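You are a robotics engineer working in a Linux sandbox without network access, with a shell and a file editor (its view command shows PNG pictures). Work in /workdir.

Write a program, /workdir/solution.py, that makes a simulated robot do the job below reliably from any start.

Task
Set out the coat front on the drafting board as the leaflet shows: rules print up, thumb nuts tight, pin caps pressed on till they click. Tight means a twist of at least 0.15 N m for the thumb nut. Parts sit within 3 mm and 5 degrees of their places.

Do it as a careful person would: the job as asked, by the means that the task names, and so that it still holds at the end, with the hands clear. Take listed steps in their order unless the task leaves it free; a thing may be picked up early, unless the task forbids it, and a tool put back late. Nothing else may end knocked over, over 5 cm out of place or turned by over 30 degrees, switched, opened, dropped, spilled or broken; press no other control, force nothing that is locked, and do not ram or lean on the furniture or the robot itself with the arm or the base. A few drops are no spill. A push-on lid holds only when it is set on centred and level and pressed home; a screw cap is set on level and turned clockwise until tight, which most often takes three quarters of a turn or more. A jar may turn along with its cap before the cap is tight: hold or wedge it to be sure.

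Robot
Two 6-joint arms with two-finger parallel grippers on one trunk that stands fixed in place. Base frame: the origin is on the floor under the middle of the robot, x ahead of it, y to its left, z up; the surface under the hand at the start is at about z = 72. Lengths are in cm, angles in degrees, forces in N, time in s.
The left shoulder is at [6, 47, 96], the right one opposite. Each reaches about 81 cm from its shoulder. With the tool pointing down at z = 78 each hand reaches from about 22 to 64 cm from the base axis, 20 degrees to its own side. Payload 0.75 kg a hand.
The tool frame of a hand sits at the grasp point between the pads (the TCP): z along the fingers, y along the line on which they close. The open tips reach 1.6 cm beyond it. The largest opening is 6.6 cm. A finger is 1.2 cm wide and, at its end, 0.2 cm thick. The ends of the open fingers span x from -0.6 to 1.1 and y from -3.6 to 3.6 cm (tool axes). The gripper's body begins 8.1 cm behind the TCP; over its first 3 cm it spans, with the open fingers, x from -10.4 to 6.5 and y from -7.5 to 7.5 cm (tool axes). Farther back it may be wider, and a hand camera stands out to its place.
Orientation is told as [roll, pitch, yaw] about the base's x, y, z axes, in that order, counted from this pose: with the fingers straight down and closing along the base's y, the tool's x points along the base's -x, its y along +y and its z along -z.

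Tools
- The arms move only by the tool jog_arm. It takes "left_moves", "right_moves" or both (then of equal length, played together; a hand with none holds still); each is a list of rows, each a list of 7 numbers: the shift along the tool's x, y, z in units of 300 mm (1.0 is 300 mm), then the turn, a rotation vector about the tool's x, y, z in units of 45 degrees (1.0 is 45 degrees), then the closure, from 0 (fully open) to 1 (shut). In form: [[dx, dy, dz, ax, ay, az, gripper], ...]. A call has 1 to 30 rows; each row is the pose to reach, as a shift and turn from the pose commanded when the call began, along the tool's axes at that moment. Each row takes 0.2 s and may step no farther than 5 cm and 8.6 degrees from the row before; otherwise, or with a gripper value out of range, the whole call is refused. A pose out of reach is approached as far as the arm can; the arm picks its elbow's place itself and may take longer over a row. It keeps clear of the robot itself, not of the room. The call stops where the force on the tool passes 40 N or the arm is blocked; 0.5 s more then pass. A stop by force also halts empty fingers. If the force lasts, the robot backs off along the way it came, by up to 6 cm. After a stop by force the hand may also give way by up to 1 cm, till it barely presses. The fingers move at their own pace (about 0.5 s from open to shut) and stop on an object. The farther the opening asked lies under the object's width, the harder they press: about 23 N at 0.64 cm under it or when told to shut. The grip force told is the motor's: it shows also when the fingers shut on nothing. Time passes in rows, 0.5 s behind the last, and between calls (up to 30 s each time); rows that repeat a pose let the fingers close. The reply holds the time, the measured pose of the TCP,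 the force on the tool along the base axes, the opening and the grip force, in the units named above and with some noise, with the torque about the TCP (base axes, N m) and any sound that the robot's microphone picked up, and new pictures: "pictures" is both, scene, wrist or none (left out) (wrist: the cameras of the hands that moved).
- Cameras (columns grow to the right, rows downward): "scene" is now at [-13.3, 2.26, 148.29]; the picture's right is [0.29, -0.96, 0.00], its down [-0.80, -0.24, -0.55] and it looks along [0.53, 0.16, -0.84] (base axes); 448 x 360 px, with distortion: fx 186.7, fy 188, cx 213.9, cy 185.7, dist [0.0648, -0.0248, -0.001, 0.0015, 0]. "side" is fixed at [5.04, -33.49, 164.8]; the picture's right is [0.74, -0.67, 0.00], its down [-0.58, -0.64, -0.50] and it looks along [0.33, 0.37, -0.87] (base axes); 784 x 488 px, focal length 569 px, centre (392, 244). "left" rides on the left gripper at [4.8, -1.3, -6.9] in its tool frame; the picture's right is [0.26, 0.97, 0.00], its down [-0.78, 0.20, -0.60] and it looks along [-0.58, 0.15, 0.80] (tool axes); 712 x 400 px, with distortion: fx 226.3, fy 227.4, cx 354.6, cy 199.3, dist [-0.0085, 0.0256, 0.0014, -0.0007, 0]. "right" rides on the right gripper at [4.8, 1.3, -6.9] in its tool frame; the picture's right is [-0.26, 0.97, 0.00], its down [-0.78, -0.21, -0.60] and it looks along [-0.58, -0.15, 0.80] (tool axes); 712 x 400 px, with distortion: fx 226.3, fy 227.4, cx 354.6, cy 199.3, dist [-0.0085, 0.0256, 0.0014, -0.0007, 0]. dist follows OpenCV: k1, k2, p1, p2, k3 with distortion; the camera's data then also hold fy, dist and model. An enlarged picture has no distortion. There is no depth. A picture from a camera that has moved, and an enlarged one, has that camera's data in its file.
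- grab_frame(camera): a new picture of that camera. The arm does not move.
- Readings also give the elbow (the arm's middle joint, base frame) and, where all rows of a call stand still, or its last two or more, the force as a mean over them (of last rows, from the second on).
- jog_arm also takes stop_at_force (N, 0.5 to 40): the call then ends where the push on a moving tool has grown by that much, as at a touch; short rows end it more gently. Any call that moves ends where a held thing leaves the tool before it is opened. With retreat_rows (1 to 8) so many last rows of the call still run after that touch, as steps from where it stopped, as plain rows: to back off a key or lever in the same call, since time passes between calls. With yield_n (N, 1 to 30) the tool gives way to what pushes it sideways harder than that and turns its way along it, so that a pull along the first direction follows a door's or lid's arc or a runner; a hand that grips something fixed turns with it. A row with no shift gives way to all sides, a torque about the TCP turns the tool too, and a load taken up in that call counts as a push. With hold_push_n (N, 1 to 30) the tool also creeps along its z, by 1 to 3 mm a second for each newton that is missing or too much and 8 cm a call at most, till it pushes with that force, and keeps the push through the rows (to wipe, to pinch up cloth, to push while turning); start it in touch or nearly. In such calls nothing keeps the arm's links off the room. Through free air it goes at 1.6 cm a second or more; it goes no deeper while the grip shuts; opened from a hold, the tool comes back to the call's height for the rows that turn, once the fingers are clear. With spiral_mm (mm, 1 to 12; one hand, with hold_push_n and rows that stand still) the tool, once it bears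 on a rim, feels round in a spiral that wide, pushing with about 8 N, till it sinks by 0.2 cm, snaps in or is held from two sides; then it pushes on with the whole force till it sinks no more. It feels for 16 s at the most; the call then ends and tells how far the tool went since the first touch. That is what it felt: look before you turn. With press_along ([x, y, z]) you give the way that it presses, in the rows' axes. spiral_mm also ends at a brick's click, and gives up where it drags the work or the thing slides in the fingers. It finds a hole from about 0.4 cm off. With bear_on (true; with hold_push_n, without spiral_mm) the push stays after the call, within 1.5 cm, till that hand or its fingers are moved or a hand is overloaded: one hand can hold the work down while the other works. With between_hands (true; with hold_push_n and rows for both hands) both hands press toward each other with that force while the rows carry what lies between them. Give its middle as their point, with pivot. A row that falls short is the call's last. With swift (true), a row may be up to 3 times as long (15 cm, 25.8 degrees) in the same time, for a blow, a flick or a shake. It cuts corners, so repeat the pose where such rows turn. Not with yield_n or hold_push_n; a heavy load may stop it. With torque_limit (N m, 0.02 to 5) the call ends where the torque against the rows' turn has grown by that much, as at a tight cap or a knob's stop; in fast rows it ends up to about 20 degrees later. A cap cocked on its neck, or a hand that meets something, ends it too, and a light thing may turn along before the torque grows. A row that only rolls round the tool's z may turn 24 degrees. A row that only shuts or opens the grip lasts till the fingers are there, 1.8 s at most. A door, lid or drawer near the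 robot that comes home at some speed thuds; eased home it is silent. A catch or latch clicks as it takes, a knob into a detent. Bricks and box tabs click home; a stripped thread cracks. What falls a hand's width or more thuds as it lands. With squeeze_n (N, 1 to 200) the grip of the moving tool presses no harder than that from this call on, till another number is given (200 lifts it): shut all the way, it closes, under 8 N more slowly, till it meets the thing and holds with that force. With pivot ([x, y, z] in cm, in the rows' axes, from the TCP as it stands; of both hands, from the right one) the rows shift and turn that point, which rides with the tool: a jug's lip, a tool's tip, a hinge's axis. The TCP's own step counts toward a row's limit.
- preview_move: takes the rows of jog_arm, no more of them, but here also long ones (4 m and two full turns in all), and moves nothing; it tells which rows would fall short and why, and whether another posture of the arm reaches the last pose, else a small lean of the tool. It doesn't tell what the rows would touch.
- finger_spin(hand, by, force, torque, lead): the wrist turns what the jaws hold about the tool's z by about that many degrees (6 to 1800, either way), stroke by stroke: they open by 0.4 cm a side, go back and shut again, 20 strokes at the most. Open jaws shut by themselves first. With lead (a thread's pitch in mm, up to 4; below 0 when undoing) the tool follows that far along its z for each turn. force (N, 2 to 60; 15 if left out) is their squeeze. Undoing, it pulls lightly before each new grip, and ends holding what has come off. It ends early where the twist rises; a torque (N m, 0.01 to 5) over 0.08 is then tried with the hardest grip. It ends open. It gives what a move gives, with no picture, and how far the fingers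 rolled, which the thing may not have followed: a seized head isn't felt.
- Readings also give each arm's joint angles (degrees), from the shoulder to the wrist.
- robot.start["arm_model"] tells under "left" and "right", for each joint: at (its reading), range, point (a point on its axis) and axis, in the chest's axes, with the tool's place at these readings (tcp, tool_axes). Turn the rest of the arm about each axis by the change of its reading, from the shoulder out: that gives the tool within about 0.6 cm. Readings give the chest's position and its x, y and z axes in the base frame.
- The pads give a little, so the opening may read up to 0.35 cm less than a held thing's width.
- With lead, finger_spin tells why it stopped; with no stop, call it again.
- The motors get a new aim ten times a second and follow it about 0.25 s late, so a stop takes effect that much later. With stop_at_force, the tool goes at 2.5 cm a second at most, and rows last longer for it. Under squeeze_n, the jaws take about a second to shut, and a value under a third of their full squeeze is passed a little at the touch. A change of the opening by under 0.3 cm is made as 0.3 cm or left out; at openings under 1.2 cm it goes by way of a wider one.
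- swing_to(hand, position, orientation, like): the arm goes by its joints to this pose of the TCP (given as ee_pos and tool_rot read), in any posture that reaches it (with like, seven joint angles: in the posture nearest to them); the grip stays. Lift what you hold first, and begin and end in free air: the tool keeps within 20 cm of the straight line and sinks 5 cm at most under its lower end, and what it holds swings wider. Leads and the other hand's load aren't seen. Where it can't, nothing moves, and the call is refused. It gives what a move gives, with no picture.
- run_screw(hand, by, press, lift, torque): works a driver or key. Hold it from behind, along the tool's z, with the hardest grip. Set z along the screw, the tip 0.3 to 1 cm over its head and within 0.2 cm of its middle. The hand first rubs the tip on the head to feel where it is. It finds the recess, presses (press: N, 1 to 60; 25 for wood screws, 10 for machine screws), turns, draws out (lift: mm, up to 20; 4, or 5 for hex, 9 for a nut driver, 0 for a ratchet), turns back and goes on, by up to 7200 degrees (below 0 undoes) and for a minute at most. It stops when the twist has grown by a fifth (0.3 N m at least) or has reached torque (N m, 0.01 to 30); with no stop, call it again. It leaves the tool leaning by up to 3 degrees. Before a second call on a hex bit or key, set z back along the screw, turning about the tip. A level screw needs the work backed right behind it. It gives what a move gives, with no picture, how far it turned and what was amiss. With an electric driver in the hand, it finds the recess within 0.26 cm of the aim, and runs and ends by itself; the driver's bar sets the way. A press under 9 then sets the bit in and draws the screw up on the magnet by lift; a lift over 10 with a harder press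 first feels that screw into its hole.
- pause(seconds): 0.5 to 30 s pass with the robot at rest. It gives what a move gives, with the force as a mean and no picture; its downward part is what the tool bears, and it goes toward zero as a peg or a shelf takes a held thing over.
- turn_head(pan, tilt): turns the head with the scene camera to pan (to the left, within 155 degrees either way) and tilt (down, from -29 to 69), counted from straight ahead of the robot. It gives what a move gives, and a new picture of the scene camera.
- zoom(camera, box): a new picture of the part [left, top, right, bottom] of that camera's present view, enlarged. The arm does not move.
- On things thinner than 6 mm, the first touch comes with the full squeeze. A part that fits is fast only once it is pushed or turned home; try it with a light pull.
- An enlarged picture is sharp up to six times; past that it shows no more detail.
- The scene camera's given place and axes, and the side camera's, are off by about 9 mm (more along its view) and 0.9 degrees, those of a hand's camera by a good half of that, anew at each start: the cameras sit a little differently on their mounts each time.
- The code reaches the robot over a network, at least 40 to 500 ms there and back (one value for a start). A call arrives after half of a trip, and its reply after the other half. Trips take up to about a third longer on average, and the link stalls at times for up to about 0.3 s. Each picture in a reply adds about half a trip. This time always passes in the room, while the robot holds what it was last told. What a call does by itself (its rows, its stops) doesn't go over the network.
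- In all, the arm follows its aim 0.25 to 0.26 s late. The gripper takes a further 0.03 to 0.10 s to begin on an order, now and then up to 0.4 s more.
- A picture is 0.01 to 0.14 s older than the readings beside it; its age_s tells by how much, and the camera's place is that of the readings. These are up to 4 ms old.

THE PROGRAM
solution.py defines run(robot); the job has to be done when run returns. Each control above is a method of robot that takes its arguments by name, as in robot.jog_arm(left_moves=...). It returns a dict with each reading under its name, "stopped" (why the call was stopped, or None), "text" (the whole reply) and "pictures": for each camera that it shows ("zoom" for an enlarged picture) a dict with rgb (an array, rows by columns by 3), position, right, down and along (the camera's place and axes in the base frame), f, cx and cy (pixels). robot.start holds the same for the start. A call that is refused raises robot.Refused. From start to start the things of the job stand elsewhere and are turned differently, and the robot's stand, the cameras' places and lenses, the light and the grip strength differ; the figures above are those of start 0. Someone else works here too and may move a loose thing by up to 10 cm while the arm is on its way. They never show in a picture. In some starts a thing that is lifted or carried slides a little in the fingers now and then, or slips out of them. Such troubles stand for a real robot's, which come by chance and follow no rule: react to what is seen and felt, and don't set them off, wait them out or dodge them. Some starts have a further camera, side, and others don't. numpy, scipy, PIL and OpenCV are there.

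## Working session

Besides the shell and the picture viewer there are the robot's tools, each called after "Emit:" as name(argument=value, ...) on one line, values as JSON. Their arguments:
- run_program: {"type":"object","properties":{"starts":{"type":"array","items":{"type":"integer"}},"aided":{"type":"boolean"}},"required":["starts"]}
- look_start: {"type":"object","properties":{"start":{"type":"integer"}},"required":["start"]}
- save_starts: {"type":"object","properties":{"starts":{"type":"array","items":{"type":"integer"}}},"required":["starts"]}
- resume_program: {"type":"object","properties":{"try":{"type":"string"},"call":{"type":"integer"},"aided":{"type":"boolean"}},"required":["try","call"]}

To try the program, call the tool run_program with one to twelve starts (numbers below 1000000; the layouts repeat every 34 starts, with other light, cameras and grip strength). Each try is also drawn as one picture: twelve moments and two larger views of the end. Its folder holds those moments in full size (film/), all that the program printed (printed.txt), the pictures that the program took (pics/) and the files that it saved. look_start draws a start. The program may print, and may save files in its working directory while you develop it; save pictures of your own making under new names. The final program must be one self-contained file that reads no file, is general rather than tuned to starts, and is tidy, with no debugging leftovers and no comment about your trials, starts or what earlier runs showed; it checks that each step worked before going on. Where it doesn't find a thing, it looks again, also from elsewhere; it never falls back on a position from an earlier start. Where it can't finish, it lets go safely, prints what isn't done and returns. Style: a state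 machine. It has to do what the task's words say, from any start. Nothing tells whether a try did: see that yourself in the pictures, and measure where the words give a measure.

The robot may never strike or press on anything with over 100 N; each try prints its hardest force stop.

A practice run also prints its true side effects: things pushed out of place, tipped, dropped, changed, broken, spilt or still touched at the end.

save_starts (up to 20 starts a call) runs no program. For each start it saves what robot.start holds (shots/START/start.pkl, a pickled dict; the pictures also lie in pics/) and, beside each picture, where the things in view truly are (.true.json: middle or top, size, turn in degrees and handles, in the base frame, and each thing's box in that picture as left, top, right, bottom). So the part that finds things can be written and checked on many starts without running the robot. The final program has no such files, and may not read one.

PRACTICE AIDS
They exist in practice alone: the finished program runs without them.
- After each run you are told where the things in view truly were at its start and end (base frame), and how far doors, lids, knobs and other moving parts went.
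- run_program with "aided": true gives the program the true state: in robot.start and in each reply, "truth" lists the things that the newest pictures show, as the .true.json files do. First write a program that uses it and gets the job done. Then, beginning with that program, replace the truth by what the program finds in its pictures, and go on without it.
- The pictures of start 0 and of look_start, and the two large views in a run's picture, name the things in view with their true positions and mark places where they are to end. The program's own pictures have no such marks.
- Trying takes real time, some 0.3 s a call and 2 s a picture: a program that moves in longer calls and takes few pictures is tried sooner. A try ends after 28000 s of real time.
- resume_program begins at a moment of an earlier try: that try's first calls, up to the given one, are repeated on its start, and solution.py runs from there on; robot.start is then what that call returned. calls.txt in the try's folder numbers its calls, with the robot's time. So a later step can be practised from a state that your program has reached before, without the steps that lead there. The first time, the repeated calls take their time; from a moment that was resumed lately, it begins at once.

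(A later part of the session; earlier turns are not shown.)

```bash
cd /workdir && cat src/40_arm.py
```

```text
# ----------------------------------------------------------------------------
# One arm: calibration against the board, and motion that allows for joint friction
# ----------------------------------------------------------------------------

FULL_OPENING = 6.6
WRIST_SPAN = 60.2
JOINT_RANGE = np.array([[-174, -103, 18, -174, -104, -174], [174, 69.8, 177, 174, 125, 174]]) * DEG
JOINT_STIFFNESS = np.array([34000, 34000, 34000, 6000, 6000, 6000])  # N cm for each radian


class Mishap(Exception):
    """Something went wrong on the way: the hand met an obstacle or lost what it held."""


class Resistance(Mishap):
    """A turn has met the torque that it was to stop at."""


class Calibration:
    """Joint offsets, camera mount and base offset of one arm, from its pictures of the board."""
    SPREAD = np.r_[np.full(6, 2.5 * DEG), np.full(3, 0.5), np.full(3, 0.6 * DEG),
                   1.5, 1.5, 1.0, 0.4 * DEG, 0.4 * DEG, 2 * DEG]
    MISFIT = np.linalg.inv(stiffness(0.04, 0.1))

    def __init__(self, shoulder):
        self.shoulder = shoulder
        self.x = np.zeros(18)
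        self.sightings = []
        self.local = None

    def base(self):
        return nudged(flat(*self.shoulder), self.x[12:]) @ flat(*-self.shoulder)

    def modelled(self, q):
        return self.base() @ forward(self.shoulder, q + self.x[:6])[0]

    def leftover(self, T):
        """What the last picture showed beyond the model; it fades with the distance from there."""
        if self.local is None:
            return np.zeros(6)
        where, twist = self.local
        apart = twist_between(where, T)
        return twist * np.exp(-(apart[:3] @ apart[:3]) / 12 ** 2 - (apart[3:] @ apart[3:]) / 0.5 ** 2)

    def tool(self, q):
        T = self.modelled(q)
        return nudged(T, self.leftover(T))

    def postures(self, T):
        """Joint readings and wrist spans for many tool poses."""
        q, span = inverse(self.shoulder, inv(self.base()) @ T)
        return q - self.x[:6], span

    def joints(self, T):
        """The joint readings at which the tool truly has the pose T, or comes nearest to it."""
        return np.clip(self.postures(nudged(T, -self.leftover(T)))[0], *JOINT_RANGE)

    def camera(self, tool, mount):
        return tool @ mount @ nudged(np.eye(4), self.x[6:12])

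    def compare(self, sighting):
        """How far a sighting puts the board off, the derivative of that, and its uncertainty."""
        q, mount, seen, covariance, board = sighting
        base, origin = self.base(), board[:3, 3]
        tool, points, axes = forward(self.shoulder, q + self.x[:6])
        tool, points, axes = base @ tool, apply(base, points), axes @ base[:3, :3].T
        camera = self.camera(tool, mount)
        J = np.hstack([np.vstack([np.cross(axes, origin - points).T, axes.T]),
                       twists_about(camera[:3, 3], camera[:3, :3], origin),
                       twists_about(self.shoulder, np.eye(3), origin)])
        lever = twists_about(tool[:3, 3], np.eye(3), origin)
        weight = np.linalg.inv(covariance + lever @ self.MISFIT @ lever.T)
        return twist_between(camera @ seen, board), J, weight, lever

    def learn(self, view, fit, board):
        covariance = np.linalg.inv(fit.information + stiffness(20, 60))
        sighting = (view.q, view.mount, inv(view.camera) @ fit.T, covariance, board)
        self.sightings = self.sightings[:14] + self.sightings[14:][-40:] + [sighting]
        for _ in range(3 if len(self.sightings) < 14 else 1):
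            A, b = np.diag(self.SPREAD ** -2), -self.x / self.SPREAD ** 2
            for each in self.sightings:
                miss, J, weight, _ = self.compare(each)
                trust = 1 if len(self.sightings) < 4 else 1 / (1 + miss @ weight @ miss / 30)
                A += trust * J.T @ weight @ J
                b += trust * J.T @ weight @ miss
            self.x = self.x + np.linalg.solve(A, b)
        miss, _, weight, lever = self.compare(sighting)
        self.local = self.modelled(view.q), self.MISFIT @ lever.T @ weight @ miss


class Slack:
    """How far each joint's command must lead it: its sag under gravity, and friction against its motion."""

    def __init__(self):
        self.x = np.array([[0, 0, -1.3, 0.3], [0, -1.2, -1.3, 0.7], [0, -0.3, 0, 0.45],
                           [0, 0, 0, 0.15], [0, -0.3, 0, 0.15], [0, 0, 0, 0.25]])[:, [0, 1, 3]] * DEG
        self.P = np.tile(np.diag(np.array([0.05, 0.3, 0.15]) * DEG) ** 2, (6, 1, 1))

    def terms(self, shoulder, q, sense):
        tool, points, axes = forward(shoulder, q)
        masses = [(points[2], 1.0, 2), (points[3], 1.0, 3), ((points[3] + tool[:3, 3]) / 2, 1.6, 5)]
        load = sum(weight * (np.arange(6) < carried_by) * np.einsum('ij,ij->i', axes, np.cross(at - points, -UP))
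                   for at, weight, carried_by in masses)
        return np.c_[np.ones(6), load / [1, 150, 60, 16, 16, 1], sense]

    def lead(self, terms):
        return (self.x * terms).sum(1)

    def learn(self, terms, lead, joints):
        for j in np.flatnonzero(joints):
            self.P[j, 0, 0] += (0.05 * DEG) ** 2
            spread = self.P[j] @ terms[j]
            gain = spread / (terms[j] @ spread + (0.1 * DEG) ** 2)
            self.x[j] += gain * (lead[j] - self.x[j] @ terms[j])
            self.P[j] -= np.outer(gain, spread)

    def forget(self):
        self.x[:, 0] = 0
        self.P[:, 0, :] = self.P[:, :, 0] = 0
        self.P[:, 0, 0] = (self.x[:, 2] + 0.1 * DEG) ** 2


class Arm:
    """Moves one hand to true poses, and takes pictures with it."""

    def __init__(self, robot, name, board):
        self.robot, self.name, self.board = robot, name, board
        self.side = 1 if name == 'left' else -1
        self.shoulder = np.array([6.0, 47.0 * self.side, 96.0])
        self.calibration, self.slack = Calibration(self.shoulder), Slack()
        self.closure, self.clicked = 0.0, False
        self.load = self.hold = self.mount = None
        self.read(robot.start)
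        self.lose_command()

    def read(self, reply):
        self.reply = reply
        roll, pitch, yaw = np.array(reply[self.name + '_tool_rot']) * DEG
        self.told = pose(rot(2, yaw) @ rot(1, pitch) @ rot(0, roll) @ DOWNWARD, reply[self.name + '_ee_pos'])
        q = np.array(reply[self.name + '_joint angles'])[[0, 1, 3, 4, 5, 6]] * DEG
        q[[0, 3, 5]] *= -self.side
        exact = inverse(self.shoulder, self.told, np.copysign(1, q[4]))[0]
        self.q = exact if np.abs(exact - q).max() < 0.6 * DEG else q
        self.opening = reply[self.name + '_opening']
        self.force = np.array(reply[self.name + '_contact_force'])

    def call(self, control, **arguments):
        self.read(getattr(self.robot, control)(**arguments))
        self.clicked |= any(word in str(self.reply.get('heard')) for word in ('snap', 'click'))
        return self.reply

    def lose_command(self):
        """After the robot has set the command itself, it is estimated anew from the readings."""
        self.slack.forget()
        self.command = self.q + self.slack.lead(self.slack.terms(self.shoulder, self.q, np.zeros(6)))

    @property
    def tool(self):
        return self.calibration.tool(self.q)

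    @property
    def held(self):
        """The pose of the part in the hand."""
        return self.tool @ inv(self.hold)

    def set_opening(self, opening):
        self.closure = float(np.clip(1 - opening / FULL_OPENING, 0, 1))

    def grip(self, opening):
        self.set_opening(opening)
        self.wait(2)

    def play(self, commands, **options):
        """Sends joint commands as rows of jog_arm."""
        commands = self.within_limits([np.clip(q, *JOINT_RANGE) for q in commands])
        while commands:
            start = inv(forward(self.shoulder, self.command)[0])
            steps = [start @ forward(self.shoulder, q)[0] for q in commands[:30]]
            rows = [np.r_[T[:3, 3] / 30, rotvec(T[:3, :3]) / (45 * DEG), self.closure].tolist() for T in steps]
            reply = self.call('jog_arm', **{self.name + '_moves': rows}, **(options if len(commands) <= 30 else {}))
            self.command, commands = commands[:30][-1], commands[30:]
            if reply['stopped'] or 'out of reach' in reply['text']:
                self.lose_command()
                raise (Resistance if 'torque' in str(reply['stopped']) else Mishap)(reply['stopped'] or 'a pose was out of reach')
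        if self.load and self.opening < self.load.shape.width - 1.0:
            raise Mishap('the part has left the hand')

    def route(self, start, goal, pace):
        """Joint angles along a straight line of the TCP, one for each row, easing out at the end."""
        A, B = forward(self.shoulder, start)[0], forward(self.shoulder, goal)[0]
        way = twist_between(A, B)
        length = max(np.linalg.norm(way[:3]) / pace, np.linalg.norm(way[3:]) / (6.5 * DEG),
                     np.abs(goal - start)[[0, 3, 4, 5]].sum() / (7.5 * DEG))
        if length <= 0.35:
            return [goal]
        count = int(np.ceil(length + 1.2))
        steps = np.minimum(1, np.minimum(np.arange(count) * 0.5 + 0.6, np.arange(count)[::-1] * 0.5 + 0.25))
        path = []
        for share in np.cumsum(steps)[:-1] / steps.sum():
            between = start + share * (goal - start)
            T = forward(self.shoulder, between)[0]
            T[:3, 3] = A[:3, 3] + share * way[:3]
            wrist = T[:3, 3] - HAND * T[:3, 2] - self.shoulder
            T[:3, 3] -= wrist * max(0, 1 - WRIST_SPAN / np.linalg.norm(wrist))
            q = inverse(self.shoulder, T, np.copysign(1, between[4]))[0]
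            path.append(between + wrap(q - between))
        return path + [goal]

    def move(self, *goals, pace=4.0, **options):
        """Goes through the true tool poses given; pace is in cm for each row."""
        path = [self.q]
        for goal in goals:
            path += self.route(path[-1], self.calibration.joints(goal), pace)
        self.follow(path[1:], **options)

    def follow(self, path, touching=False, dwell=0, **options):
        """Goes through joint angles, one set for each row; in free air it learns the slack from the outcome."""
        lead, commands, before = self.command - self.q, [], self.q
        for previous, q in zip([before] + path, path):
            moving = np.abs(q - previous) > 0.025 * DEG
            terms = self.slack.terms(self.shoulder, q, np.sign(q - previous))
            lead = np.where(moving, self.slack.lead(terms), lead)
            commands.append(q + lead)
        self.play(commands + commands[-1:] * dwell, **options)
        if not touching:
            self.slack.learn(terms, self.command - self.q, moving)
        trace_move(self, before, path[-1], terms, moving, not touching)  #D

    def push_down(self, point, newtons):
        """Strains the joints so that a point of the tool bears so much harder straight down."""
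        _, points, axes = forward(self.shoulder, self.q + self.calibration.x[:6])
        strain = np.einsum('ij,ij->i', axes, np.cross(point - points, -UP)) * newtons / JOINT_STIFFNESS
        self.play([self.command + share * strain for share in (0.5, 1, 1)])

    def within_limits(self, commands):
        """Halves the steps that are too long for one row."""
        result, waiting = [self.command], commands[::-1]
        while waiting:
            way = twist_between(forward(self.shoulder, result[-1])[0], forward(self.shoulder, waiting[-1])[0])
            if np.linalg.norm(way[:3]) < 4.7 and np.linalg.norm(way[3:]) < 8 * DEG:
                result.append(waiting.pop())
            else:
                waiting.append((result[-1] + waiting[-1]) / 2)
        return result[1:]

    def settle(self, goal, cm=0.08, degrees=0.6, tries=6):
        """Corrects the pose until the readings agree with the goal."""
        for _ in range(tries):
            miss = twist_between(self.tool, goal)
            if np.linalg.norm(miss[:3]) < cm and np.linalg.norm(miss[3:]) < degrees * DEG:
                return True
            self.move(goal, pace=1.0)
        return False

    def wait(self, rows=1, **options):
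        self.play([self.command] * rows, **options)

    def swing(self, T):
        """Goes by the joints to a pose as the robot reads it; this also makes the command known."""
        R = T[:3, :3] @ DOWNWARD
        angles = np.array([np.arctan2(R[2, 1], R[2, 2]), -np.arcsin(R[2, 0]), np.arctan2(R[1, 0], R[0, 0])])
        q = inverse(self.shoulder, T)[0]
        like = np.insert(q * [-self.side, 1, 1, -self.side, 1, -self.side], 2, 0)
        self.call('swing_to', hand=self.name, position=T[:3, 3].tolist(),
                  orientation=(angles / DEG).tolist(), like=(like / DEG).tolist())
        self.slack.forget()
        self.command = q

    def place_view(self, view):
        view.tool = self.calibration.tool(view.q)
        view.camera = self.calibration.camera(view.tool, view.mount)
        if self.load:
            self.load.T = view.tool @ inv(self.hold)

    def snapshot(self):
        """The hand camera's view, from the last reply if that has one."""
        if self.name not in self.reply.get('pictures', {}):
            self.wait(pictures='wrist')
        view = View(self.reply.pop('pictures')[self.name])
        view.q, view.opening = self.q, self.opening
        view.mount = self.mount = inv(forward(self.shoulder, self.q)[0]) @ view.told
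        self.place_view(view)
        return view

    def enlarge(self, view, point, radius):
        """An enlarged picture of what lies within radius of a point; the hand has not moved since view."""
        half = np.clip(radius * view.focal[0] / max(apply(inv(view.camera), point)[2], 3), 34, 150) * np.array([1.78, 1])
        corner = np.clip(view.project(point) - half, 0, np.array(view.rgb.shape[1::-1]) - 2 * half)
        box = np.r_[corner, corner + 2 * half].astype(int).tolist()
        close = View(self.robot.zoom(camera=self.name, box=box)['pictures']['zoom'])
        drift = view.camera @ inv(view.told) @ close.told @ inv(view.camera)
        close.camera, close.tool, close.opening = drift @ view.camera, drift @ view.tool, view.opening
        return close

    def look(self):
        """A view whose camera pose is corrected by the board, if enough of that is in sight."""
        view = self.snapshot()
        fit = self.board.follow(view)
        if fit.agreeing > 40 and fit.share > 0.55:
            self.calibration.learn(view, fit, self.board.T)
            self.place_view(view)
        view.board_fit = fit  #D
        return view
```

```bash
cd /workdir && cat src/50_parts.py
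```

```text
# ----------------------------------------------------------------------------
# What the parts look like. A part's frame: middle of its underside, z up
# ----------------------------------------------------------------------------

SPINS = np.arange(0, -360, -10) * DEG  # clockwise, as a nut is screwed on


class Shape:
    """An edge model with a colour: log red and log blue over green, which sheen pales and glare may whiten."""
    OUTLINE, CREASE, HOLE, BARE = range(4)

    def __init__(self, name, chroma, palest, levels=(0, 9), glare=0.0):
        self.name, self.chroma = name, np.array(chroma, np.float32)
        self.palest, self.levels, self.glare = palest, levels, glare

    def likeness(self, logs, slack=1.0):
        chroma, level = logs[..., ::2] - logs[..., 1:2], logs.mean(-1)
        share = np.clip(chroma @ self.chroma / (self.chroma @ self.chroma + 1e-9), self.palest, 1.5)
        off = ((chroma - share[..., None] * self.chroma) ** 2).sum(-1) + (level - np.clip(level, *self.levels)) ** 2
        spread = slack * (0.09 + 0.07 * share * np.linalg.norm(self.chroma))
        like = np.exp(-0.5 * off / spread ** 2) * np.minimum(0.3 + share, 1) ** 2
        return like if slack == 1 else np.maximum(like, self.glare * np.clip((logs.min(-1) - 4.95) / 0.35, 0, 1))

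    def tint(self, view, points):
        """How like the colour the picture is at those of the points that it shows."""
        points = points[view.shows(points)]
        if not len(points):
            return 0.0
        return float(self.likeness(view.sample(view.log, view.project(points)[None]), 1.7).mean())

    def image(self, view):
        return view.log

    def score(self, profiles, at, kinds, scale):
        logs = cv2.blur(profiles, (3, 1))
        level, like = np.exp(logs), self.likeness(logs, 2.3)
        bright = level.mean(-1)
        step = np.linalg.norm(level[:, at - 2] - level[:, at + 2], axis=-1)
        inside, outside = np.maximum(like[:, at - 4], like[:, at - 7]), like[:, at + 5]
        member = np.clip(inside * 3, 0.4, 1)
        darker = np.clip(3 * (1 - bright[:, at + 3] / bright[:, at - 3]), 0, 1)
        gate = np.choose(kinds[:, None], [member * np.clip(1.3 - outside / (inside + 0.02), 0.2, 1),
                                          member * 0.6, member * (0.3 + 0.7 * darker), np.full(inside.shape, 0.5)])
        contrast = step / (np.maximum(bright[:, at - 4], bright[:, at + 4]) + 20)
        return step, np.clip((contrast - 0.04) / 0.2, 0, 1) * gate

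    def fit(self, view, T, prior, reaches, anchor=None):
        fit = fit_edges(view, self, T, prior, reaches, anchor)
        fit.merit = self.merit(view, fit) if fit.seen else 0.0
        fit.inputs = (self.name, T, prior, reaches, anchor, fit.T, fit.merit)  #D
        return fit

    def best_fit(self, view, T, prior, starts=8, reaches=(6, 3, 2)):
        """The best of several fits begun around T, as far off as the prior allows."""
        random = np.random.default_rng(0)
        best = self.fit(view, T, prior, reaches)
        for jolt in random.multivariate_normal(np.zeros(6), np.linalg.inv(prior), starts):
            if best.merit < 0.9:
                best = max(best, self.fit(view, nudged(T, jolt), prior, reaches, T))
        return best

    def middle_of(self, T):
        return apply(T, self.middle)

    def doubt(self, T, level, height, degrees):
        """Information matrix of a resting part's pose that is known to within so many cm and degrees."""
        lever = twists_about(self.middle_of(T), T[:3, :3], T[:3, 3])
        lever[:3, :3] = np.eye(3)
        spread = np.r_[level, level, height, np.minimum(self.looseness * degrees, 15) * DEG]
        return np.linalg.inv(lever * spread ** 2 @ lever.T)


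class Plate(Shape):
    """A flat rule with holes."""
    height = 0.5

    def __init__(self, name, outline, spine, width, holes, *colour):
        super().__init__(name, *colour)
        self.outline, self.spine, self.width = outline, np.array(spine), width
        self.holes = np.c_[holes, np.zeros((len(holes), 2))]
        self.rim = polyline(outline, 0.3, True)
        self.bores = np.vstack([polyline(circle(hole[:2], 0.355, 12, 0, -2 * np.pi), 1, True) for hole in self.holes])
        self.radius = np.linalg.norm(outline, axis=1).max()
        cells = grid(np.arange(-15, 15, 0.13), np.arange(-5, 2, 0.13), [self.height])
        depth = np.array([cv2.pointPolygonTest(np.float32(outline), (x, y), True) for x, y, _ in cells])
        self.surface, self.inner = cells[depth > 0], cells[depth > 0.25][::11]
        self.middle = self.surface.mean(0) - UP * self.height / 2
        self.hull = self.rim[::4, :3]
        self.straight = len(outline) == 4
        self.reversible = self.straight and abs(sum(holes)) < 0.1
        self.looseness = np.array([0.05 if self.straight else 0.4, 0.6, 1])
        self.holds, self.hold_costs = self.grasps()

    def grasps(self):
        """Tool poses, in the part's frame, that pinch it edge to edge, and what speaks against each."""
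        at, flip, tilt = grid(np.arange(len(self.spine)), [0, 180], np.arange(-50, 51, 5)).T
        yaw = heading(np.gradient(self.spine, axis=0).T)[at] + flip * DEG
        R = tool_down(yaw, tilt * DEG)
        tips = np.c_[self.spine[at], FINGER[-1, 1] * np.abs(np.sin(tilt * DEG)) - 0.05]
        unseen = ((tips[:, None] - self.hull) * rot(2, yaw)[:, None, :, 0]).sum(2).max(1) - 5.5
        offset = np.linalg.norm(tips[:, :2] - self.middle[:2], axis=1)
        return poses(R, tips - R @ [PAD, 0, TIP])[:, None], (offset / 6) ** 2 + np.maximum(unseen, 0) / 8

    def edges(self, view, T):
        top, bottom = (view.project(apply(T, self.rim[:, :3] + z * UP)) for z in (self.height, 0))
        facing = ((apply(inv(T), view.camera[:3, 3]) - self.rim[:, :3]) * self.rim[:, 6:]).sum(1) > 0
        run = view.project(apply(T, self.rim[:, :3] + 0.01 * self.rim[:, 3:6])) - bottom
        depth = np.abs(((top - bottom) * run[:, ::-1]) @ [1, -1]) / (np.linalg.norm(run, axis=1) + 1e-9)
        deep = facing & (depth > 3)
        groups = [(self.rim[~facing], 1, self.OUTLINE), (self.rim[facing & ~deep], 0.5, self.OUTLINE),
                  (self.rim[deep], 0, self.OUTLINE), (self.rim[deep], 1, self.CREASE), (self.bores, 1, self.HOLE)]
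        return visible(view, T, [(rows + np.r_[0, 0, share * self.height, np.zeros(6)], kind) for rows, share, kind in groups])

    def merit(self, view, fit):
        """From 0 to 1: how well outline, holes and colour bear the fit out."""
        outline, holes = (fit.agrees[fit.kinds == kind] for kind in (self.OUTLINE, self.HOLE))
        fit.in_sight = len(outline) / len(self.rim)
        fit.parts = outline.sum() / (len(outline) + 2), holes.sum() / (len(holes) + 1), self.tint(view, apply(fit.T, self.inner))  #D
        return (outline.sum() / (len(outline) + 2) * min(1.0, 0.4 + 0.85 * hole_share(fit))
                * min(1.0, 0.3 + 1.3 * self.tint(view, apply(fit.T, self.inner))))

    def paint(self, mask, view, T):
        for z in (0, self.height):
            fill(mask, view.project(apply(T, self.rim[:, :3] + z * UP)))

    def guesses(self, view, centre, half):
        """Poses within half of centre at which the colour matches the outline; best first."""
        scale, size = 3, int(3 * self.radius + 6)
        plan, points = likeness_plan(self, view, centre + self.height * UP, half + size / scale, scale)
        found = []
        for yaw in np.arange(0, 180 if self.straight else 360, 4) * DEG if (plan > 0.3).sum() > 30 else ():
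            drawing = np.zeros((2 * size + 1, 2 * size + 1), np.float32)
            fill(drawing, (self.outline @ rot(2, yaw)[:2, :2].T * scale)[:, ::-1] + size)
            around = cv2.dilate(drawing, np.ones((5, 5))) - drawing
            match = cv2.matchTemplate(plan, drawing / drawing.sum() - 0.8 * around / around.sum(), cv2.TM_CCORR)
            found += [(value, yaw, points[row + size, column + size]) for value, row, column in peaks(match, 2, 5)]
        result = []
        for value, yaw, point in sorted(found, key=lambda entry: -entry[0]):
            if value > 0.06 and len(result) < 4 and all(np.linalg.norm(point - T[:3, 3]) > 2.5 for T in result):
                result.append(flat(*point[:2], centre[2], yaw))
        return result

    def detect(self, view, centre, half):
        """Fits of the part within half of centre, which is at the height of what it lies on."""
        fits = []
        for guess in self.guesses(view, centre, half):
            fit = self.fit(view, guess, self.doubt(guess, 1.5, 0.8, 6), (10, 5, 3, 2))
            if self.straight and fit.merit > 0.12:
                fit = self.slid(view, fit)
            fits.append(fit)
        return fits

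    def slid(self, view, fit):
        """The best fit of a straight rule that is slid along itself, or turned end for end."""
        steps = np.arange(-6, 6.1, 0.15)
        ring = np.c_[circle((0, 0), 0.6, 8), np.full(8, self.height)]
        end = np.abs(self.outline[0, 0])
        marks = [(hole + self.height * UP, hole + ring) for hole in self.holes]
        marks += [([side * (end + 0.45), 0, self.height], [[side * (end - 0.3), 0, self.height]]) for side in (-1, 1)]
        for T in [fit.T] + [fit.T @ flat(0, 0, 0, np.pi)] * (not self.reversible):
            contrast = np.zeros(len(steps))
            for bare, coloured in marks:
                points = apply(T, np.vstack([bare, coloured]) + steps[:, None, None] * [1, 0, 0])
                like = self.likeness(logs := view.sample(view.log, view.project(points)), 1.7)
                apart = np.minimum(np.abs(logs[:, 1:] - logs[:, :1]).max(2), 0.4)
                contrast += (like[:, 1:] * apart).mean(1) * view.shows(points[:, 0])
            for step in steps[np.argmax(contrast)], 0:
                fit = max(fit, self.fit(view, T @ flat(step, 0, 0), self.doubt(T, 0.5, 0.8, 3), (6, 3, 2)),
                          key=lambda each: each.merit + hole_share(each))
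        return fit


class Round(Shape):
    """A turned part: a coloured body and what sticks out below it, each given by its profile of (radius, z)."""
    looseness = np.array([1, 1, 15])

    def __init__(self, name, profiles, sides, top, bottom, *colour):
        super().__init__(name, *colour)
        self.sides = sides
        self.pieces = [np.vstack([np.c_[circle((0, 0), r, sides), np.full(sides, z)] for r, z in profile]) for profile in profiles]
        self.radius, self.base, self.height = self.pieces[0][:, 0].max(), profiles[0][0][1], profiles[0][-1][1]
        self.width, self.middle, self.holes = 2 * self.radius, UP * (self.base + self.height) / 2, np.zeros((1, 3))
        self.faces = [[(polyline(circle((0, 0), abs(r), sides)[::int(np.sign(r))], 0.14, True) + np.r_[z * UP, np.zeros(6)],
                        self.CREASE if r > 0 else self.HOLE) for r in radii] for radii, z in ((top, self.height), (bottom, 0))]
        cells = grid(*[np.arange(-1.3, 1.31, 0.13)] * 2, np.linspace(0, self.height, 21))
        bounds = np.array([point for profile in profiles[::-1] for point in profile]).T
        self.surface = cells[np.hypot(*cells.T[:2]) <= np.interp(cells[:, 2], bounds[1], bounds[0])]
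        self.inner = self.middle + grid(*[[-0.45, 0, 0.45]] * 2, [-0.2, 0.2]) * self.radius
        self.hull = np.vstack(self.pieces)[::sides // 4]
        R = tool_down(SPINS, np.arange(-180, 180, 5)[:, None] * DEG)
        self.holds, self.hold_costs = poses(R, self.middle - R @ [PAD, 0, TIP - 0.35]), np.zeros(len(R))

    def hulls(self, view, T):
        for piece in self.pieces:
            pixels = view.project(apply(T, piece)).astype(np.float32)
            order = cv2.convexHull(pixels, returnPoints=False).ravel()
            yield piece[order], pixels[order]

    def edges(self, view, T):
        hulls, groups = list(self.hulls(view, T)), []
        eye = apply(inv(T), view.camera[:3, 3])[2]
        in_front = 0 if eye > self.base else len(hulls) - 1

        def depth_in(hull, rows):
            return np.array([cv2.pointPolygonTest(hull[1], tuple(u), True) for u in view.project(apply(T, rows[:, :3]))])

        for k, (corners, _) in enumerate(hulls):
            steps = np.roll(corners, -1, 0) - corners
            ends = np.cumsum(np.linalg.norm(steps, axis=1))
            marks = np.arange(0.07, ends[-1], 0.14)
            at = np.searchsorted(ends, marks)
            along = steps[at] / np.linalg.norm(steps[at], axis=1, keepdims=True)
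            points = corners[at] + steps[at] - along * (ends[at] - marks)[:, None]
            rows = np.c_[points, along, points - corners.mean(0)]
            if k != in_front:
                rows = rows[depth_in(hulls[in_front], rows) < -1.5]
            groups.append((rows, self.BARE if k else self.OUTLINE))
        if not -1 < eye < self.height + 1:
            groups += [(rows[depth_in(hulls[0], rows) > 3], kind) for rows, kind in self.faces[int(eye < 0)]]
        return visible(view, T, groups)

    def merit(self, view, fit):
        """From 0 to 1: how well outline, other edges and colour bear the fit out."""
        outline, others = fit.agrees[fit.kinds == self.OUTLINE], fit.agrees[fit.kinds != self.OUTLINE]
        fit.in_sight = view.shows(apply(fit.T, self.hull)).mean()
        fit.parts = outline.sum() / (len(outline) + 2), (others.sum() + 3) / (len(others) + 4), self.tint(view, apply(fit.T, self.inner))  #D
        return (outline.sum() / (len(outline) + 2) * min(1.0, 0.6 + 0.5 * (others.sum() + 3) / (len(others) + 4))
                * min(1.0, 0.35 + 1.5 * self.tint(view, apply(fit.T, self.inner))))

    def paint(self, mask, view, T):
        for _, pixels in self.hulls(view, T):
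            fill(mask, pixels)

    def spots(self, view, centre, half):
        """Middles of round patches of the colour within half of centre; best first."""
        scale = 5
        plan, points = likeness_plan(self, view, centre + self.middle, half, scale)
        blob = cv2.GaussianBlur(plan, (0, 0), 0.55 * self.radius * scale) - cv2.GaussianBlur(plan, (0, 0), 1.5 * self.radius * scale)
        return [points[row, column] for value, row, column in peaks(blob, 12, int(1.6 * self.radius * scale)) if value > 0.07]

    def attitudes(self, view, middle, reaches, spread=0.8):
        """Fits of the part around a middle: upright, upside down and lying in every direction."""
        turns = [np.eye(3), rot(0, np.pi)] + [rot(2, yaw) @ rot(1, np.pi / 2) for yaw in np.arange(12) * 30 * DEG]
        for k, R in enumerate(turns):
            T = pose(R, middle - R @ self.middle)
            yield self.fit(view, T, self.doubt(T, spread, spread, 2 if k < 2 else 12), reaches)

    def flipped(self, T):
        return T @ pose(rot(0, np.pi), 2 * self.middle)

    def support(self, fit):
        """Ranks rival attitudes: edges beyond the outline count for one, and none reaches below the table."""
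        others = fit.agrees[fit.kinds != self.OUTLINE]
        sunk = max(0, TABLE_Z - 0.5 - apply(fit.T, self.hull)[:, 2].min())
        return fit.merit + 0.1 * np.tanh((2.5 * others.sum() - 1.5 * len(others)) / 20) + 0.02 * fit.T[2, 2] - 0.2 * sunk

    def detect(self, view, centre, half):
        """Fits of the part within half of centre, which is at the height of what it lies on."""
        fits = []
        for spot in self.spots(view, centre, half):
            tried = []
            for fit in self.attitudes(view, spot, (5, 3, 2)):
                tried.append(fit)
                if not 0.25 < tried[0].merit < 0.8:
                    break
            fits.append(max(tried, key=self.support))
        return fits


def hole_share(fit):
    holes = fit.agrees[fit.kinds == Shape.HOLE]
    return holes.sum() / (len(holes) + 1)


def visible(view, T, groups):
    """Edge points in sight as fit_edges takes them, from groups of (rows, kind)."""
    rows = np.vstack([group for group, _ in groups])
    kinds = np.concatenate([np.full(len(group), kind) for group, kind in groups])
    seen = view.shows(apply(T, rows[:, :3]), 0.08)
    return rows[seen, :3], rows[seen, 3:6], rows[seen, 6:], kinds[seen]


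def fill(mask, pixels):
    cv2.fillPoly(mask, [np.round(np.clip(pixels, -3000, 3000) * 16).astype(np.int32)], 1, shift=4)


def peaks(image, count, apart):
    image = image.copy()
    for _ in range(count):
        row, column = np.unravel_index(image.argmax(), image.shape)
        yield image[row, column], row, column
        cv2.circle(image, (int(column), int(row)), apart, -1, -1)


def likeness_plan(shape, view, centre, half, scale):
    """Seen from above, how like the shape's colour each point is; 0 where it is out of sight."""
    logs, points = view.plan(view.log, centre, half, scale)
    coarse = points[::3, ::3]
    seen = view.shows(coarse.reshape(-1, 3), 0.3).reshape(coarse.shape[:2]).astype(np.float32)
    return (shape.likeness(logs) * cv2.resize(seen, logs.shape[:2])).astype(np.float32), points


def armhole(*colour):
    t = np.linspace(0, 1, 60)[:, None]
    spine = (1 - t) ** 3 * [-5.7, 0] + 3 * t * (1 - t) * ((1 - t) * [-2.17, -6.9] + t * [2.73, -1.15]) + t ** 3 * [5.7, 0]
    mask = np.zeros((700, 1600), np.uint8)
    for centre, radius in [(point, 0.7) for point in spine] + [(spine[0], 1.05), (spine[-1], 1.05)]:
        cv2.circle(mask, tuple(np.round((centre + [8, 5]) * 100).astype(int).tolist()), round(radius * 100), 1, -1)
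    contour = cv2.findContours(mask, cv2.RETR_EXTERNAL, cv2.CHAIN_APPROX_NONE)[0][0]
    outline = cv2.approxPolyDP(contour, 1.6, True)[::-1, 0] / 100 - [8, 5]
    return Plate('armhole template', outline, spine[10:51:4], 1.4, [-5.7, 5.7], *colour)


def rule(name, length, holes, *colour):
    spine = [(x, 0) for x in np.linspace(-0.44, 0.44, 15) * length]
    return Plate(name, rectangle((0, 0), length, 2.0), spine, 2.0, holes, *colour)


LONG = rule('long rule', 28.8, [-13, -7.6, 1.6, 13], (0.59, -0.70), 0.65)
TOP_RULE = rule('top rule', 16.2, [-6.5, -0.4, 6.5], (0, 0), 1, (5.2, 9))
CHEST_RULE = rule('chest rule', 16.2, [-6.5, 6.5], (0.85, -0.11), 0.4)
WAIST_RULE = rule('waist rule', 16.2, [-6.5, 6.5], (-0.42, 0.36), 0.4)
POCKET_RULE = rule('pocket rule', 16.2, [-6.5, 6.5], (0.09, -0.85), 0.3)
LAPEL = rule('lapel rule', 23.9, [-10.74, 10.74], (-0.6, -0.48), 0.6)
ARMHOLE = armhole((0.36, 0.62), 0.25)
NUT = Round('thumb nut', [[(1.3, 0.5), (1.3, 1.5)], [(0.6, 0), (0.6, 0.5)]], 12, [1.3, -0.33], [-0.33], (0.27, -1.15), 0.5, (0, 9), 0.6)
CAP = Round('pin cap', [[(0.8, 0), (0.8, 1.5), (0.773, 1.6), (0.7, 1.673), (0.6, 1.7)]], 32, [], [-0.33], (0.06, -0.07), 1, (3.0, 4.75))
PEG = Round('button peg', [[(0.8, 1.2), (0.8, 2.75), (0.767, 2.875), (0.675, 2.967), (0.55, 3.0)],
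                           [(0.26, 0), (0.4, 0.1), (0.4, 1.2)]], 32, [], [], (0.45, 0.2), 0.22)
```

```bash
cd /workdir && cat src/debug.py && cat lg && cat build.py
```

```text
import pickle, time, os, traceback
np.set_printoptions(precision=2, suppress=True, linewidth=200)
_OUT = open('out.txt', 'a') if not os.environ.get('OFFLINE') else None
_MOVES = []
_N = [0]
def log(*a):
    print(*a, file=_OUT, flush=True)
def lean(T): return round(np.arccos(np.clip(-T[2, 2], -1, 1)) / DEG)
def tw(d): return np.r_[d[:3] * 10, d[3:] / DEG]
def trace_move(arm, before, goal, terms, moved, free):
    _MOVES.append((arm.name, before, goal, arm.q, arm.command, terms, moved, free, arm.reply['time'], arm.force, arm.slack.x.copy()))
def dump(name, obj):
    pickle.dump(obj, open(name, 'wb'))
def keep(view, tag, *fits, **extra):
    view.marks = [f.marks for f in fits + (getattr(view, 'board_fit', None),) if hasattr(f, 'marks')]
    _N[0] += 1
    os.makedirs('v', exist_ok=True)
    d = {k: v for k, v in view.__dict__.items() if k in ('focal', 'centre', 'dist', 'told', 'camera', 'tool', 'opening', 'q', 'mount', 'marks')}
    d['png'] = cv2.imencode('.png', view.rgb[..., ::-1])[1]
    d.update(extra); d['inputs'] = [f.inputs for f in fits if hasattr(f, 'inputs')]
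    dump('v/%04d_%s.pkl' % (_N[0], tag), d)
    return _N[0]
def load(f):
    d = pickle.load(open(f, 'rb'))
    v = View.__new__(View)
    v.__dict__.update(d)
    v.rgb = np.ascontiguousarray(cv2.imdecode(d['png'], 1)[..., ::-1])
    v.log = np.log(v.rgb.astype(np.float32) + 12)
    return v
def drawn(v, z=1):
    im = cv2.resize(v.rgb[..., ::-1], None, fx=z, fy=z, interpolation=cv2.INTER_CUBIC)
    for u, ok in getattr(v, 'marks', []):
        for a, g in zip(u, ok):
            a = np.clip((a + .5) * z - .5, -50, 5000)
            cv2.circle(im, (int(round(a[0] * 16)), int(round(a[1] * 16))), 14, (255, 255, 0) if g else (0, 0, 255), -1, cv2.LINE_AA, 4)
    return im
class Counted:
    def __init__(self, robot):
        self._robot, self.start, self.Refused, self.n, self.last = robot, robot.start, robot.Refused, 0, robot.start
    def __getattr__(self, name):
        def call(**a):
            self.n += 1
            try: r = getattr(self._robot, name)(**a)
            except self.Refused as e:
                log('REFUSED', name, e); raise
            if 'left_joint angles' in r: self.last = {k: r.get(k) for k in ('time', 'left_joint angles', 'right_joint angles')}
            t = r['text']
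            _TEXT.write('#%d %s %s\n%s\n' % (self.n, name, {k: (len(v), np.round(v[-1], 4).tolist()) if k.endswith('_moves') else v for k, v in a.items()}, t)); _TEXT.flush()
            return r
        return call
_TEXT = open('text.txt', 'a') if not os.environ.get('OFFLINE') else None
def _key(r): return np.r_[r['time'], r['left_joint angles'], r['right_joint angles']]
def checkpoint(robot, state, tag=''):
    names = {id(v): k for k, v in globals().items() if isinstance(v, (type, Shape))}
    class P(pickle.Pickler):
        def persistent_id(self, o): return 'robot' if o is robot else ('drop' if isinstance(o, View) else names.get(id(o)))
    os.makedirs('ck', exist_ok=True)
    with open('ck/%05d.pkl' % robot.n, 'wb') as f: P(f).dump(state)
    with open('ck/index.txt', 'a') as f: print(robot.n, *_key(robot.last), file=f)
    log('== checkpoint call', robot.n, 't', robot.last['time'], tag)
def restore(robot):
    import glob
    if robot.start['time'] < 1: return None
    best = (9e9,)
    for f in glob.glob('/workdir/runs/*/ck/index.txt'):
        for row in np.loadtxt(f, ndmin=2):
            best = min(best, (np.abs(row[1:] - _key(robot.start)).sum(), f, int(row[0])))
    log('restore', best)
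    robot.n = best[2]
    return unpickle(best[1].replace('index.txt', '%05d.pkl' % best[2]), robot)
def unpickle(path, robot=None):
    class U(pickle.Unpickler):
        def persistent_load(self, k): return robot if k == 'robot' else None if k == 'drop' else globals()[k]
    return U(open(path, 'rb')).load()
STOP = [None]
def trace_state(job):
    r = job.robot
    if job.state.name in ('CHOOSE', 'TIGHTEN', 'PRESS', 'PICK', 'SEARCH', 'INSERT'): checkpoint(r, job, job.state.name + ' %d ' % sum(p.done for p in job.places) + (job.place.shape.name if job.place else ''))
    else: log('==', job.state.name, 'call', r.n, 't', r.last['time'])
    if STOP[0] and STOP[0](job): job.state = State.FINISH; STOP[0] = None
def debug_run(robot):
    robot = Counted(robot)
    job = restore(robot) or Job(robot)
    try: job.run()
    except Exception:
        log(traceback.format_exc()); print(traceback.format_exc()[-600:])
    dump('moves.pkl', _MOVES)
#!/bin/bash
# lg RUN PATTERN [tail]
grep -E "$2" runs/$1/out.txt | cut -c1-175 | tail -n ${3:-60}
import sys,glob,re
# build.py [experiment.py | --final]: joins src/NN_*.py into solution.py
text=''.join(open(f).read() for f in sorted(glob.glob('/workdir/src/[0-9]*.py')))
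arg=sys.argv[1] if len(sys.argv)>1 else ''
if arg=='--final':
    text=''.join(l for l in text.splitlines(True) if not l.rstrip().endswith('#D'))
else:
    text+=open('/workdir/src/debug.py').read()
    open('/workdir/dev/lib.py','w').write(text)
    if arg: text+='\n'+(open('/workdir/dev/x_base.py').read() if 'main' not in arg else '')+open(arg).read()
open('/workdir/solution.py','w').write(text)
compile(text,'solution.py','exec')
print(len(text.splitlines()),'lines')
```

```bash
cd /workdir && cat src/30_board.py src/45_setup.py && cat tmp/sub.py && grep -n "^def \|^class \|^[A-Z_]* =" src/10_geometry.py src/20_view.py | cut -c1-150
```

```text
# ----------------------------------------------------------------------------
# The drafting board. Its frame: middle of the top face, x toward TOP, y toward the labels
# ----------------------------------------------------------------------------

TABLE_Z, BOARD_Z = 72.0, 74.0
BOARD_SIZE = (34.0, 24.0)
TOP, CHEST, WAIST, POCKET, SIDE, FRONT = 13.5, 2.1, -7.1, -12.5, 6.5, -6.5
PINS = {(TOP, SIDE): 2.3, (TOP, -0.4): 2.3, (TOP, FRONT): 1.8, (CHEST, SIDE): 2.3, (CHEST, FRONT): 1.8,
        (WAIST, SIDE): 1.8, (WAIST, FRONT): 2.3, (POCKET, SIDE): 1.8, (POCKET, FRONT): 1.8}
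STUDS = [pin for pin in PINS if pin[0] in (TOP, POCKET) and pin[1] in (SIDE, FRONT)]
BUTTONHOLES = [(-2.5, -9.8), (-8.8, -9.8)]
PRINTED = ([[(x, -8.5), (x, 9.0)] for x in (TOP, CHEST, WAIST, POCKET)]
           + [[(-16.0, y), (15.5, y)] for y in (SIDE, FRONT)] + [[(WAIST, FRONT), (TOP, -0.4)]])
LABEL = ((WAIST, 10.4), 4.4, 1.8)


class Board:
    """The board's printed lines, its outline and the rules laid on it, as an edge model."""
    LINE, RIM, PATCH, RULE = range(4)

    def __init__(self, things):
        self.T, self.things = None, things
        groups = ([(polyline(line, 0.4), self.LINE) for line in PRINTED]
                  + [(polyline(rectangle((0, 0), *BOARD_SIZE), 0.6, True), self.RIM)]
                  + [(polyline(rectangle(*LABEL), 0.4, True), self.PATCH)]
                  + [(polyline(circle(hole, 0.45, 10), 1, True), self.PATCH) for hole in BUTTONHOLES])
        samples = np.vstack([group for group, _ in groups])
        kinds = np.concatenate([np.full(len(group), kind) for group, kind in groups])
        free = np.linalg.norm(samples[:, None, :2] - np.array(list(PINS)), axis=2).min(1) > 0.9
        self.samples, self.kinds = samples[free], kinds[free]

    def corners(self):
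        return apply(self.T, np.c_[rectangle((0, 0), *BOARD_SIZE), np.zeros(4)])

    def under(self, point, margin=0.0):
        return (np.abs(apply(inv(self.T), point)[:2]) < np.array(BOARD_SIZE) / 2 + margin).all()

    def image(self, view):
        return view.log

    def edges(self, view, T):
        hidden, groups = np.zeros(view.rgb.shape[:2], np.uint8), []

        def add(rows, kinds):
            u = view.project(apply(T, rows[:, :3])).astype(int)
            keep = cv2.dilate(hidden, np.ones((9, 9)))[u[:, 1], u[:, 0]] == 0
            groups.append((rows[keep], kinds[keep]))

        for k in np.argsort([-thing.T[2, 3] for thing in self.things]):
            thing = self.things[k]
            local = inv(self.T) @ thing.T
            if thing.place and thing.place.done and isinstance(thing.shape, Plate):
                points, along, outward, kinds = thing.shape.edges(view, T @ local)
                rows = np.c_[apply(local, points), along @ local[:3, :3].T, outward @ local[:3, :3].T]
                rows = rows[kinds == Plate.OUTLINE][::2]
                add(rows, np.full(len(rows), self.RULE + k))
            if self.under(thing.middle, thing.shape.radius + 3):
                thing.shape.paint(hidden, view, T @ local)
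        seen = view.shows(apply(T, self.samples[:, :3]), 0.3)
        add(self.samples[seen], self.kinds[seen])
        rows, kinds = (np.concatenate(column) for column in zip(*groups))
        return rows[:, :3], rows[:, 3:6], rows[:, 6:], kinds

    def score(self, profiles, at, kinds, scale):
        rows, red = np.arange(len(profiles))[:, None], profiles[..., 0]
        smooth, total = cv2.blur(red, (3, 1)), np.cumsum(red, 1)
        wide = np.clip(np.round(0.16 * scale + 3), 3, 10).astype(int)[:, None]
        core = np.maximum(wide // 2 - 1, 1)
        middle = (total[rows, at + core] - total[rows, at - core - 1]) / (2 * core + 1)
        left, right = smooth[rows, at - wide], smooth[rows, at + wide]
        line = (left + right) / 2 - middle - 0.3 * np.abs(left - right)
        level = np.exp(smooth)
        step = (level[:, at - 2] - level[:, at + 2]) / np.maximum(level[:, at - 6], level[:, at + 6])
        score = np.choose(kinds[:, None], [line, step, -step], mode='clip')
        strength = np.clip((score - 0.05) / 0.2, 0, 1)
        for kind in np.unique(kinds[kinds >= self.RULE]):
            own, shape = kinds == kind, self.things[kind - self.RULE].shape
            score[own], strength[own] = shape.score(profiles[own], at, np.full(own.sum(), shape.OUTLINE), scale[own])
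        return score, strength

    def follow(self, view):
        """Fits the board in a view; where it has been pushed, it is moved with all that lies on it."""
        fit = fit_edges(view, self, self.T, stiffness(0.5, 1.0), (6, 3, 2))
        if fit.seen > 100 and fit.share < 0.65:
            for guess in [self.T] + self.guesses(view, self.T[:3, 3], 31)[:2]:
                other = fit_edges(view, self, guess, stiffness(1, 1), (16, 8, 4, 2))
                if other.agreeing > max(100, 1.3 * fit.agreeing) and other.share > 0.65:
                    fit = other
            log('!! board doubted', fit.seen, fit.agreeing, tw(twist_between(self.T, fit.T)))  #D
        T = flat(*fit.T[:2, 3], BOARD_Z, heading(fit.T[:2, 0]))
        change, doubt = T @ inv(self.T), 0.2 + 0.02 * np.linalg.norm(view.camera[:3, 3] - T[:3, 3])
        if fit.agreeing > 100 and fit.share > 0.65 and np.abs(apply(change, self.corners()) - self.corners()).max() > doubt:
            log('!! BOARD MOVED', fit.seen, fit.agreeing, tw(twist_between(self.T, fit.T)))  #D
            for thing in self.things:
                if self.under(thing.middle):
                    thing.T = change @ thing.T
            self.T = T
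        return fit

    def guesses(self, view, centre, half):
        """Poses of the board in the square around centre, by matching its drawing; best first."""
        scale = 3
        plan, points = view.plan(cv2.GaussianBlur(view.log[..., 0], (0, 0), 0.7), centre, half, scale)
        plan = np.clip(cv2.GaussianBlur(plan - cv2.medianBlur(plan, 5), (0, 0), 1), -0.1, 0.02)
        ink = self.samples[self.kinds == self.LINE, :2]
        found, size = [], 19 * scale
        for yaw in np.arange(0, 360, 3) * DEG:
            drawing = np.zeros((2 * size + 1, 2 * size + 1), np.float32)
            spots = np.round(ink @ rot(2, yaw)[:2, :2].T * scale).astype(int) + size
            drawing[spots[:, 0], spots[:, 1]] = -1
            match = cv2.matchTemplate(plan, cv2.GaussianBlur(drawing, (0, 0), 1), cv2.TM_CCOEFF_NORMED)
            row, column = np.unravel_index(match.argmax(), match.shape)
            found.append((match.max(), flat(*points[row + size, column + size], yaw)))
        return [T for _, T in sorted(found, key=lambda entry: -entry[0])]


def comfortable(q, span, longest, shoulder_limit=68.5):
    """Whether postures keep away from the joints' ends and from the singular ones."""
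    return ((span < longest) & (np.abs(q[..., 0]) < 150 * DEG) & (q[..., 1] > -70 * DEG) & (q[..., 1] < shoulder_limit * DEG)
            & (q[..., 2] < 160 * DEG) & (np.abs(q[..., 3]) < 120 * DEG) & (q[..., 4] > 14 * DEG)
            & (q[..., 4] < 120 * DEG) & (np.abs(q[..., 5]) < 168 * DEG))


def find_board(robot, board):
    """Finds the board with the head camera; the world frame is then tied to this pose."""
    for pan, tilt in ((10, 52), (-20, 50), (35, 50), (5, 38)):
        wide = View(robot.turn_head(pan=pan, tilt=tilt)['pictures']['scene'])
        size = np.array(wide.rgb.shape[1::-1])
        for y in (14, -14, 42):
            centre = np.array([46.0, y, BOARD_Z])
            corner = np.clip(wide.project(centre) - size / 5, 0, size * 0.6)
            box = np.r_[corner, corner + size * 0.4].astype(int).tolist()
            view = View(robot.zoom(camera='scene', box=box)['pictures']['zoom'])
            for guess in board.guesses(view, centre, 42)[:4]:
                fit = fit_edges(view, board, guess, stiffness(1, 1), (8, 4, 2))
                log('board', fit.seen, fit.agreeing, fit.T[:3, 3], heading(fit.T[:2, 0]) / DEG)  #D
                if fit.agreeing > 230 and fit.share > 0.55:
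                    board.T = flat(*fit.T[:2, 3], BOARD_Z, heading(fit.T[:2, 0]))
                    return True
    return False


def viewpoints(arm, mount, count):
    """Widely differing, safe tool poses from which the hand camera sees the board."""
    random, board, n = np.random.default_rng(0), arm.board.T, 6000
    ys = sorted([board[1, 3] - 6 * arm.side, 46 * arm.side if arm.side > 0 else -30])
    places = random.uniform([26, ys[0], 82], [board[0, 3] + 4, ys[1], 102], (n, 3))
    angles = random.uniform([-180, -20, -20], [180, 45, 20], (n, 3)) * DEG
    T = poses(tool_down(angles[:, 0], angles[:, 1]) @ rot(0, angles[:, 2]), places)
    q, span = inverse(arm.shoulder, T)
    good = comfortable(q, span, 57.5) & (np.abs(q[:, 3]) < 60 * DEG) & (q[:, 4] > 25 * DEG)
    T, q = T[good], q[good]
    body = carry(T, np.vstack([finger_points(FULL_OPENING)[::3], BODY]))
    rear = arm.board.corners()[:, 0].max()
    good = ((body[..., 2] > 81) & (body[..., 0] < rear - 2) & ((body[..., 0] > 23) | (body[..., 2] > 90))).all(1)
    marks = apply(board, grid(np.linspace(-15, 15, 5), np.linspace(-10, 10, 4), [0]))
    cameras = T @ mount
    seen = np.einsum('nji,nmj->nmi', cameras[:, :3, :3], marks - cameras[:, None, :3, 3])
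    x, y = (seen[..., k] / np.maximum(seen[..., 2], 0.01) for k in (0, 1))
    in_sight = ((np.abs(x) < 1.25) & (y > -0.83) & ((y < -0.1) | ((np.abs(x) < 0.35) & (y < 0.6)))).mean(1)
    sight_line = cameras[:, :3, 3] - board[:3, 3]
    distance = np.linalg.norm(sight_line, axis=1)
    good &= (in_sight > 0.65) & (sight_line[:, 2] > 0.55 * distance) & (distance < 46)
    T, q = T[good], q[good] * [2, 2, 1.5, 1, 1, 0.6]
    chosen = [np.argmin((distance - 30 * in_sight)[good])]
    while len(chosen) < min(count, len(T)):
        chosen.append(np.linalg.norm(q[:, None] - q[chosen], axis=2).min(1).argmax())
    tour = chosen[:1]
    while len(tour) < len(chosen):
        tour.append(min(set(chosen) - set(tour), key=lambda k: np.abs(q[k] - q[tour[-1]]).max()))
    return T[tour]


def calibrate(arm):
    """Shows the board to the hand camera from many postures; False if too few views fit."""
    random = np.random.default_rng(0)
    for T in viewpoints(arm, arm.snapshot().mount, 14):
        arm.move(T, pictures='wrist')
        view = arm.snapshot()
        doubt = 1 / (1 + len(arm.calibration.sightings))
        for attempt in range(25):
            jolt = np.zeros(6) if attempt == 0 else random.normal(size=6) * [2, 2, 1, 0.03, 0.03, 0.05] * doubt ** 0.5
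            reaches = (28, 14, 7, 3, 2) if doubt > 0.2 or attempt else (10, 5, 3, 2)
            fit = fit_edges(view, arm.board, nudged(arm.board.T, jolt), stiffness(1, 2), reaches)
            if fit.agreeing > 120 and fit.share > 0.7:
                arm.calibration.learn(view, fit, arm.board.T)
                break
        if attempt: log(keep(view, 'cal_' + arm.name, fit), arm.name, 'cal', attempt, fit.seen, fit.agreeing)  #D
    log(arm.name, 'x', arm.calibration.x[:6] / DEG, tw(arm.calibration.x[6:12]), tw(arm.calibration.x[12:]), '\n', arm.slack.x.T / DEG)  #D
    return len(arm.calibration.sightings) >= 7
def sub(f,a,b):
    t=open(f).read(); assert t.count(a)==1,(f,a,t.count(a)); open(f,'w').write(t.replace(a,b))
def cut(f,a,b,new):
    t=open(f).read(); i=t.index(a); j=t.index(b,i+1) if b else len(t); open(f,'w').write(t[:i]+new+t[j:])
src/10_geometry.py:13:DEG = np.pi / 180
src/10_geometry.py:14:UP = np.array([0.0, 0.0, 1.0])
src/10_geometry.py:15:DOWNWARD = np.diag([-1.0, 1.0, -1.0])
src/10_geometry.py:18:def pose(R=np.eye(3), p=(0, 0, 0)):
src/10_geometry.py:24:def inv(T):
src/10_geometry.py:28:def apply(T, points):
src/10_geometry.py:32:def turn(vector):
src/10_geometry.py:36:def rot(axis, angle):
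src/10_geometry.py:47:def rotvec(R):
src/10_geometry.py:55:def nudged(T, twist):
src/10_geometry.py:59:def twist_between(A, B):
src/10_geometry.py:63:def shifted(T, shift):
src/10_geometry.py:67:def raised(T, height):
src/10_geometry.py:71:def flat(x, y, z, yaw=0.0):
src/10_geometry.py:75:def heading(vector):
src/10_geometry.py:79:def wrap(angle):
src/10_geometry.py:83:def spun(T, like):
src/10_geometry.py:89:def poses(R, p):
src/10_geometry.py:95:def carry(T, points):
src/10_geometry.py:100:def grid(*axes):
src/10_geometry.py:104:def tool_down(yaw, tilt=0.0):
src/10_geometry.py:109:def twists_about(centre, axes, point):
src/10_geometry.py:117:def stiffness(cm, degrees):
src/10_geometry.py:126:UPPER_ARM = np.array([5.955, 0.0, 30.0])
src/10_geometry.py:128:FLANGE = np.array([[0.0, 0, 1], [0, 1, 0], [-1, 0, 0]])
src/10_geometry.py:132:def forward(shoulder, q):
src/10_geometry.py:145:def inverse(shoulder, T, bend=1.0):
src/10_geometry.py:163:FINGER = np.array([[-8.1, 2.7, 0.9, 2.7], [-4.5, 2.8, 0.62, 2.6], [-2.0, 1.85, 0.36, 1.7],
src/10_geometry.py:167:def finger_section(z):
src/10_geometry.py:171:def finger_points(opening, play=0.0):
src/10_geometry.py:182:BODY = np.vstack([grid([-3.3, 3.3], np.linspace(-7.5, 7.5, 7), [-8.1]), grid([5.0], [-2.5, 0, 2.5], [-6.8]),
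src/20_view.py:7:class View:
src/20_view.py:59:class Fit:
src/20_view.py:72:def fit_edges(view, model, T, prior, reaches, anchor=None):
src/20_view.py:116:def polyline(corners, step, closed=False):
src/20_view.py:129:def circle(centre, radius, count, start=0.0, sweep=2 * np.pi):
src/20_view.py:134:def rectangle(centre, length, width):
```

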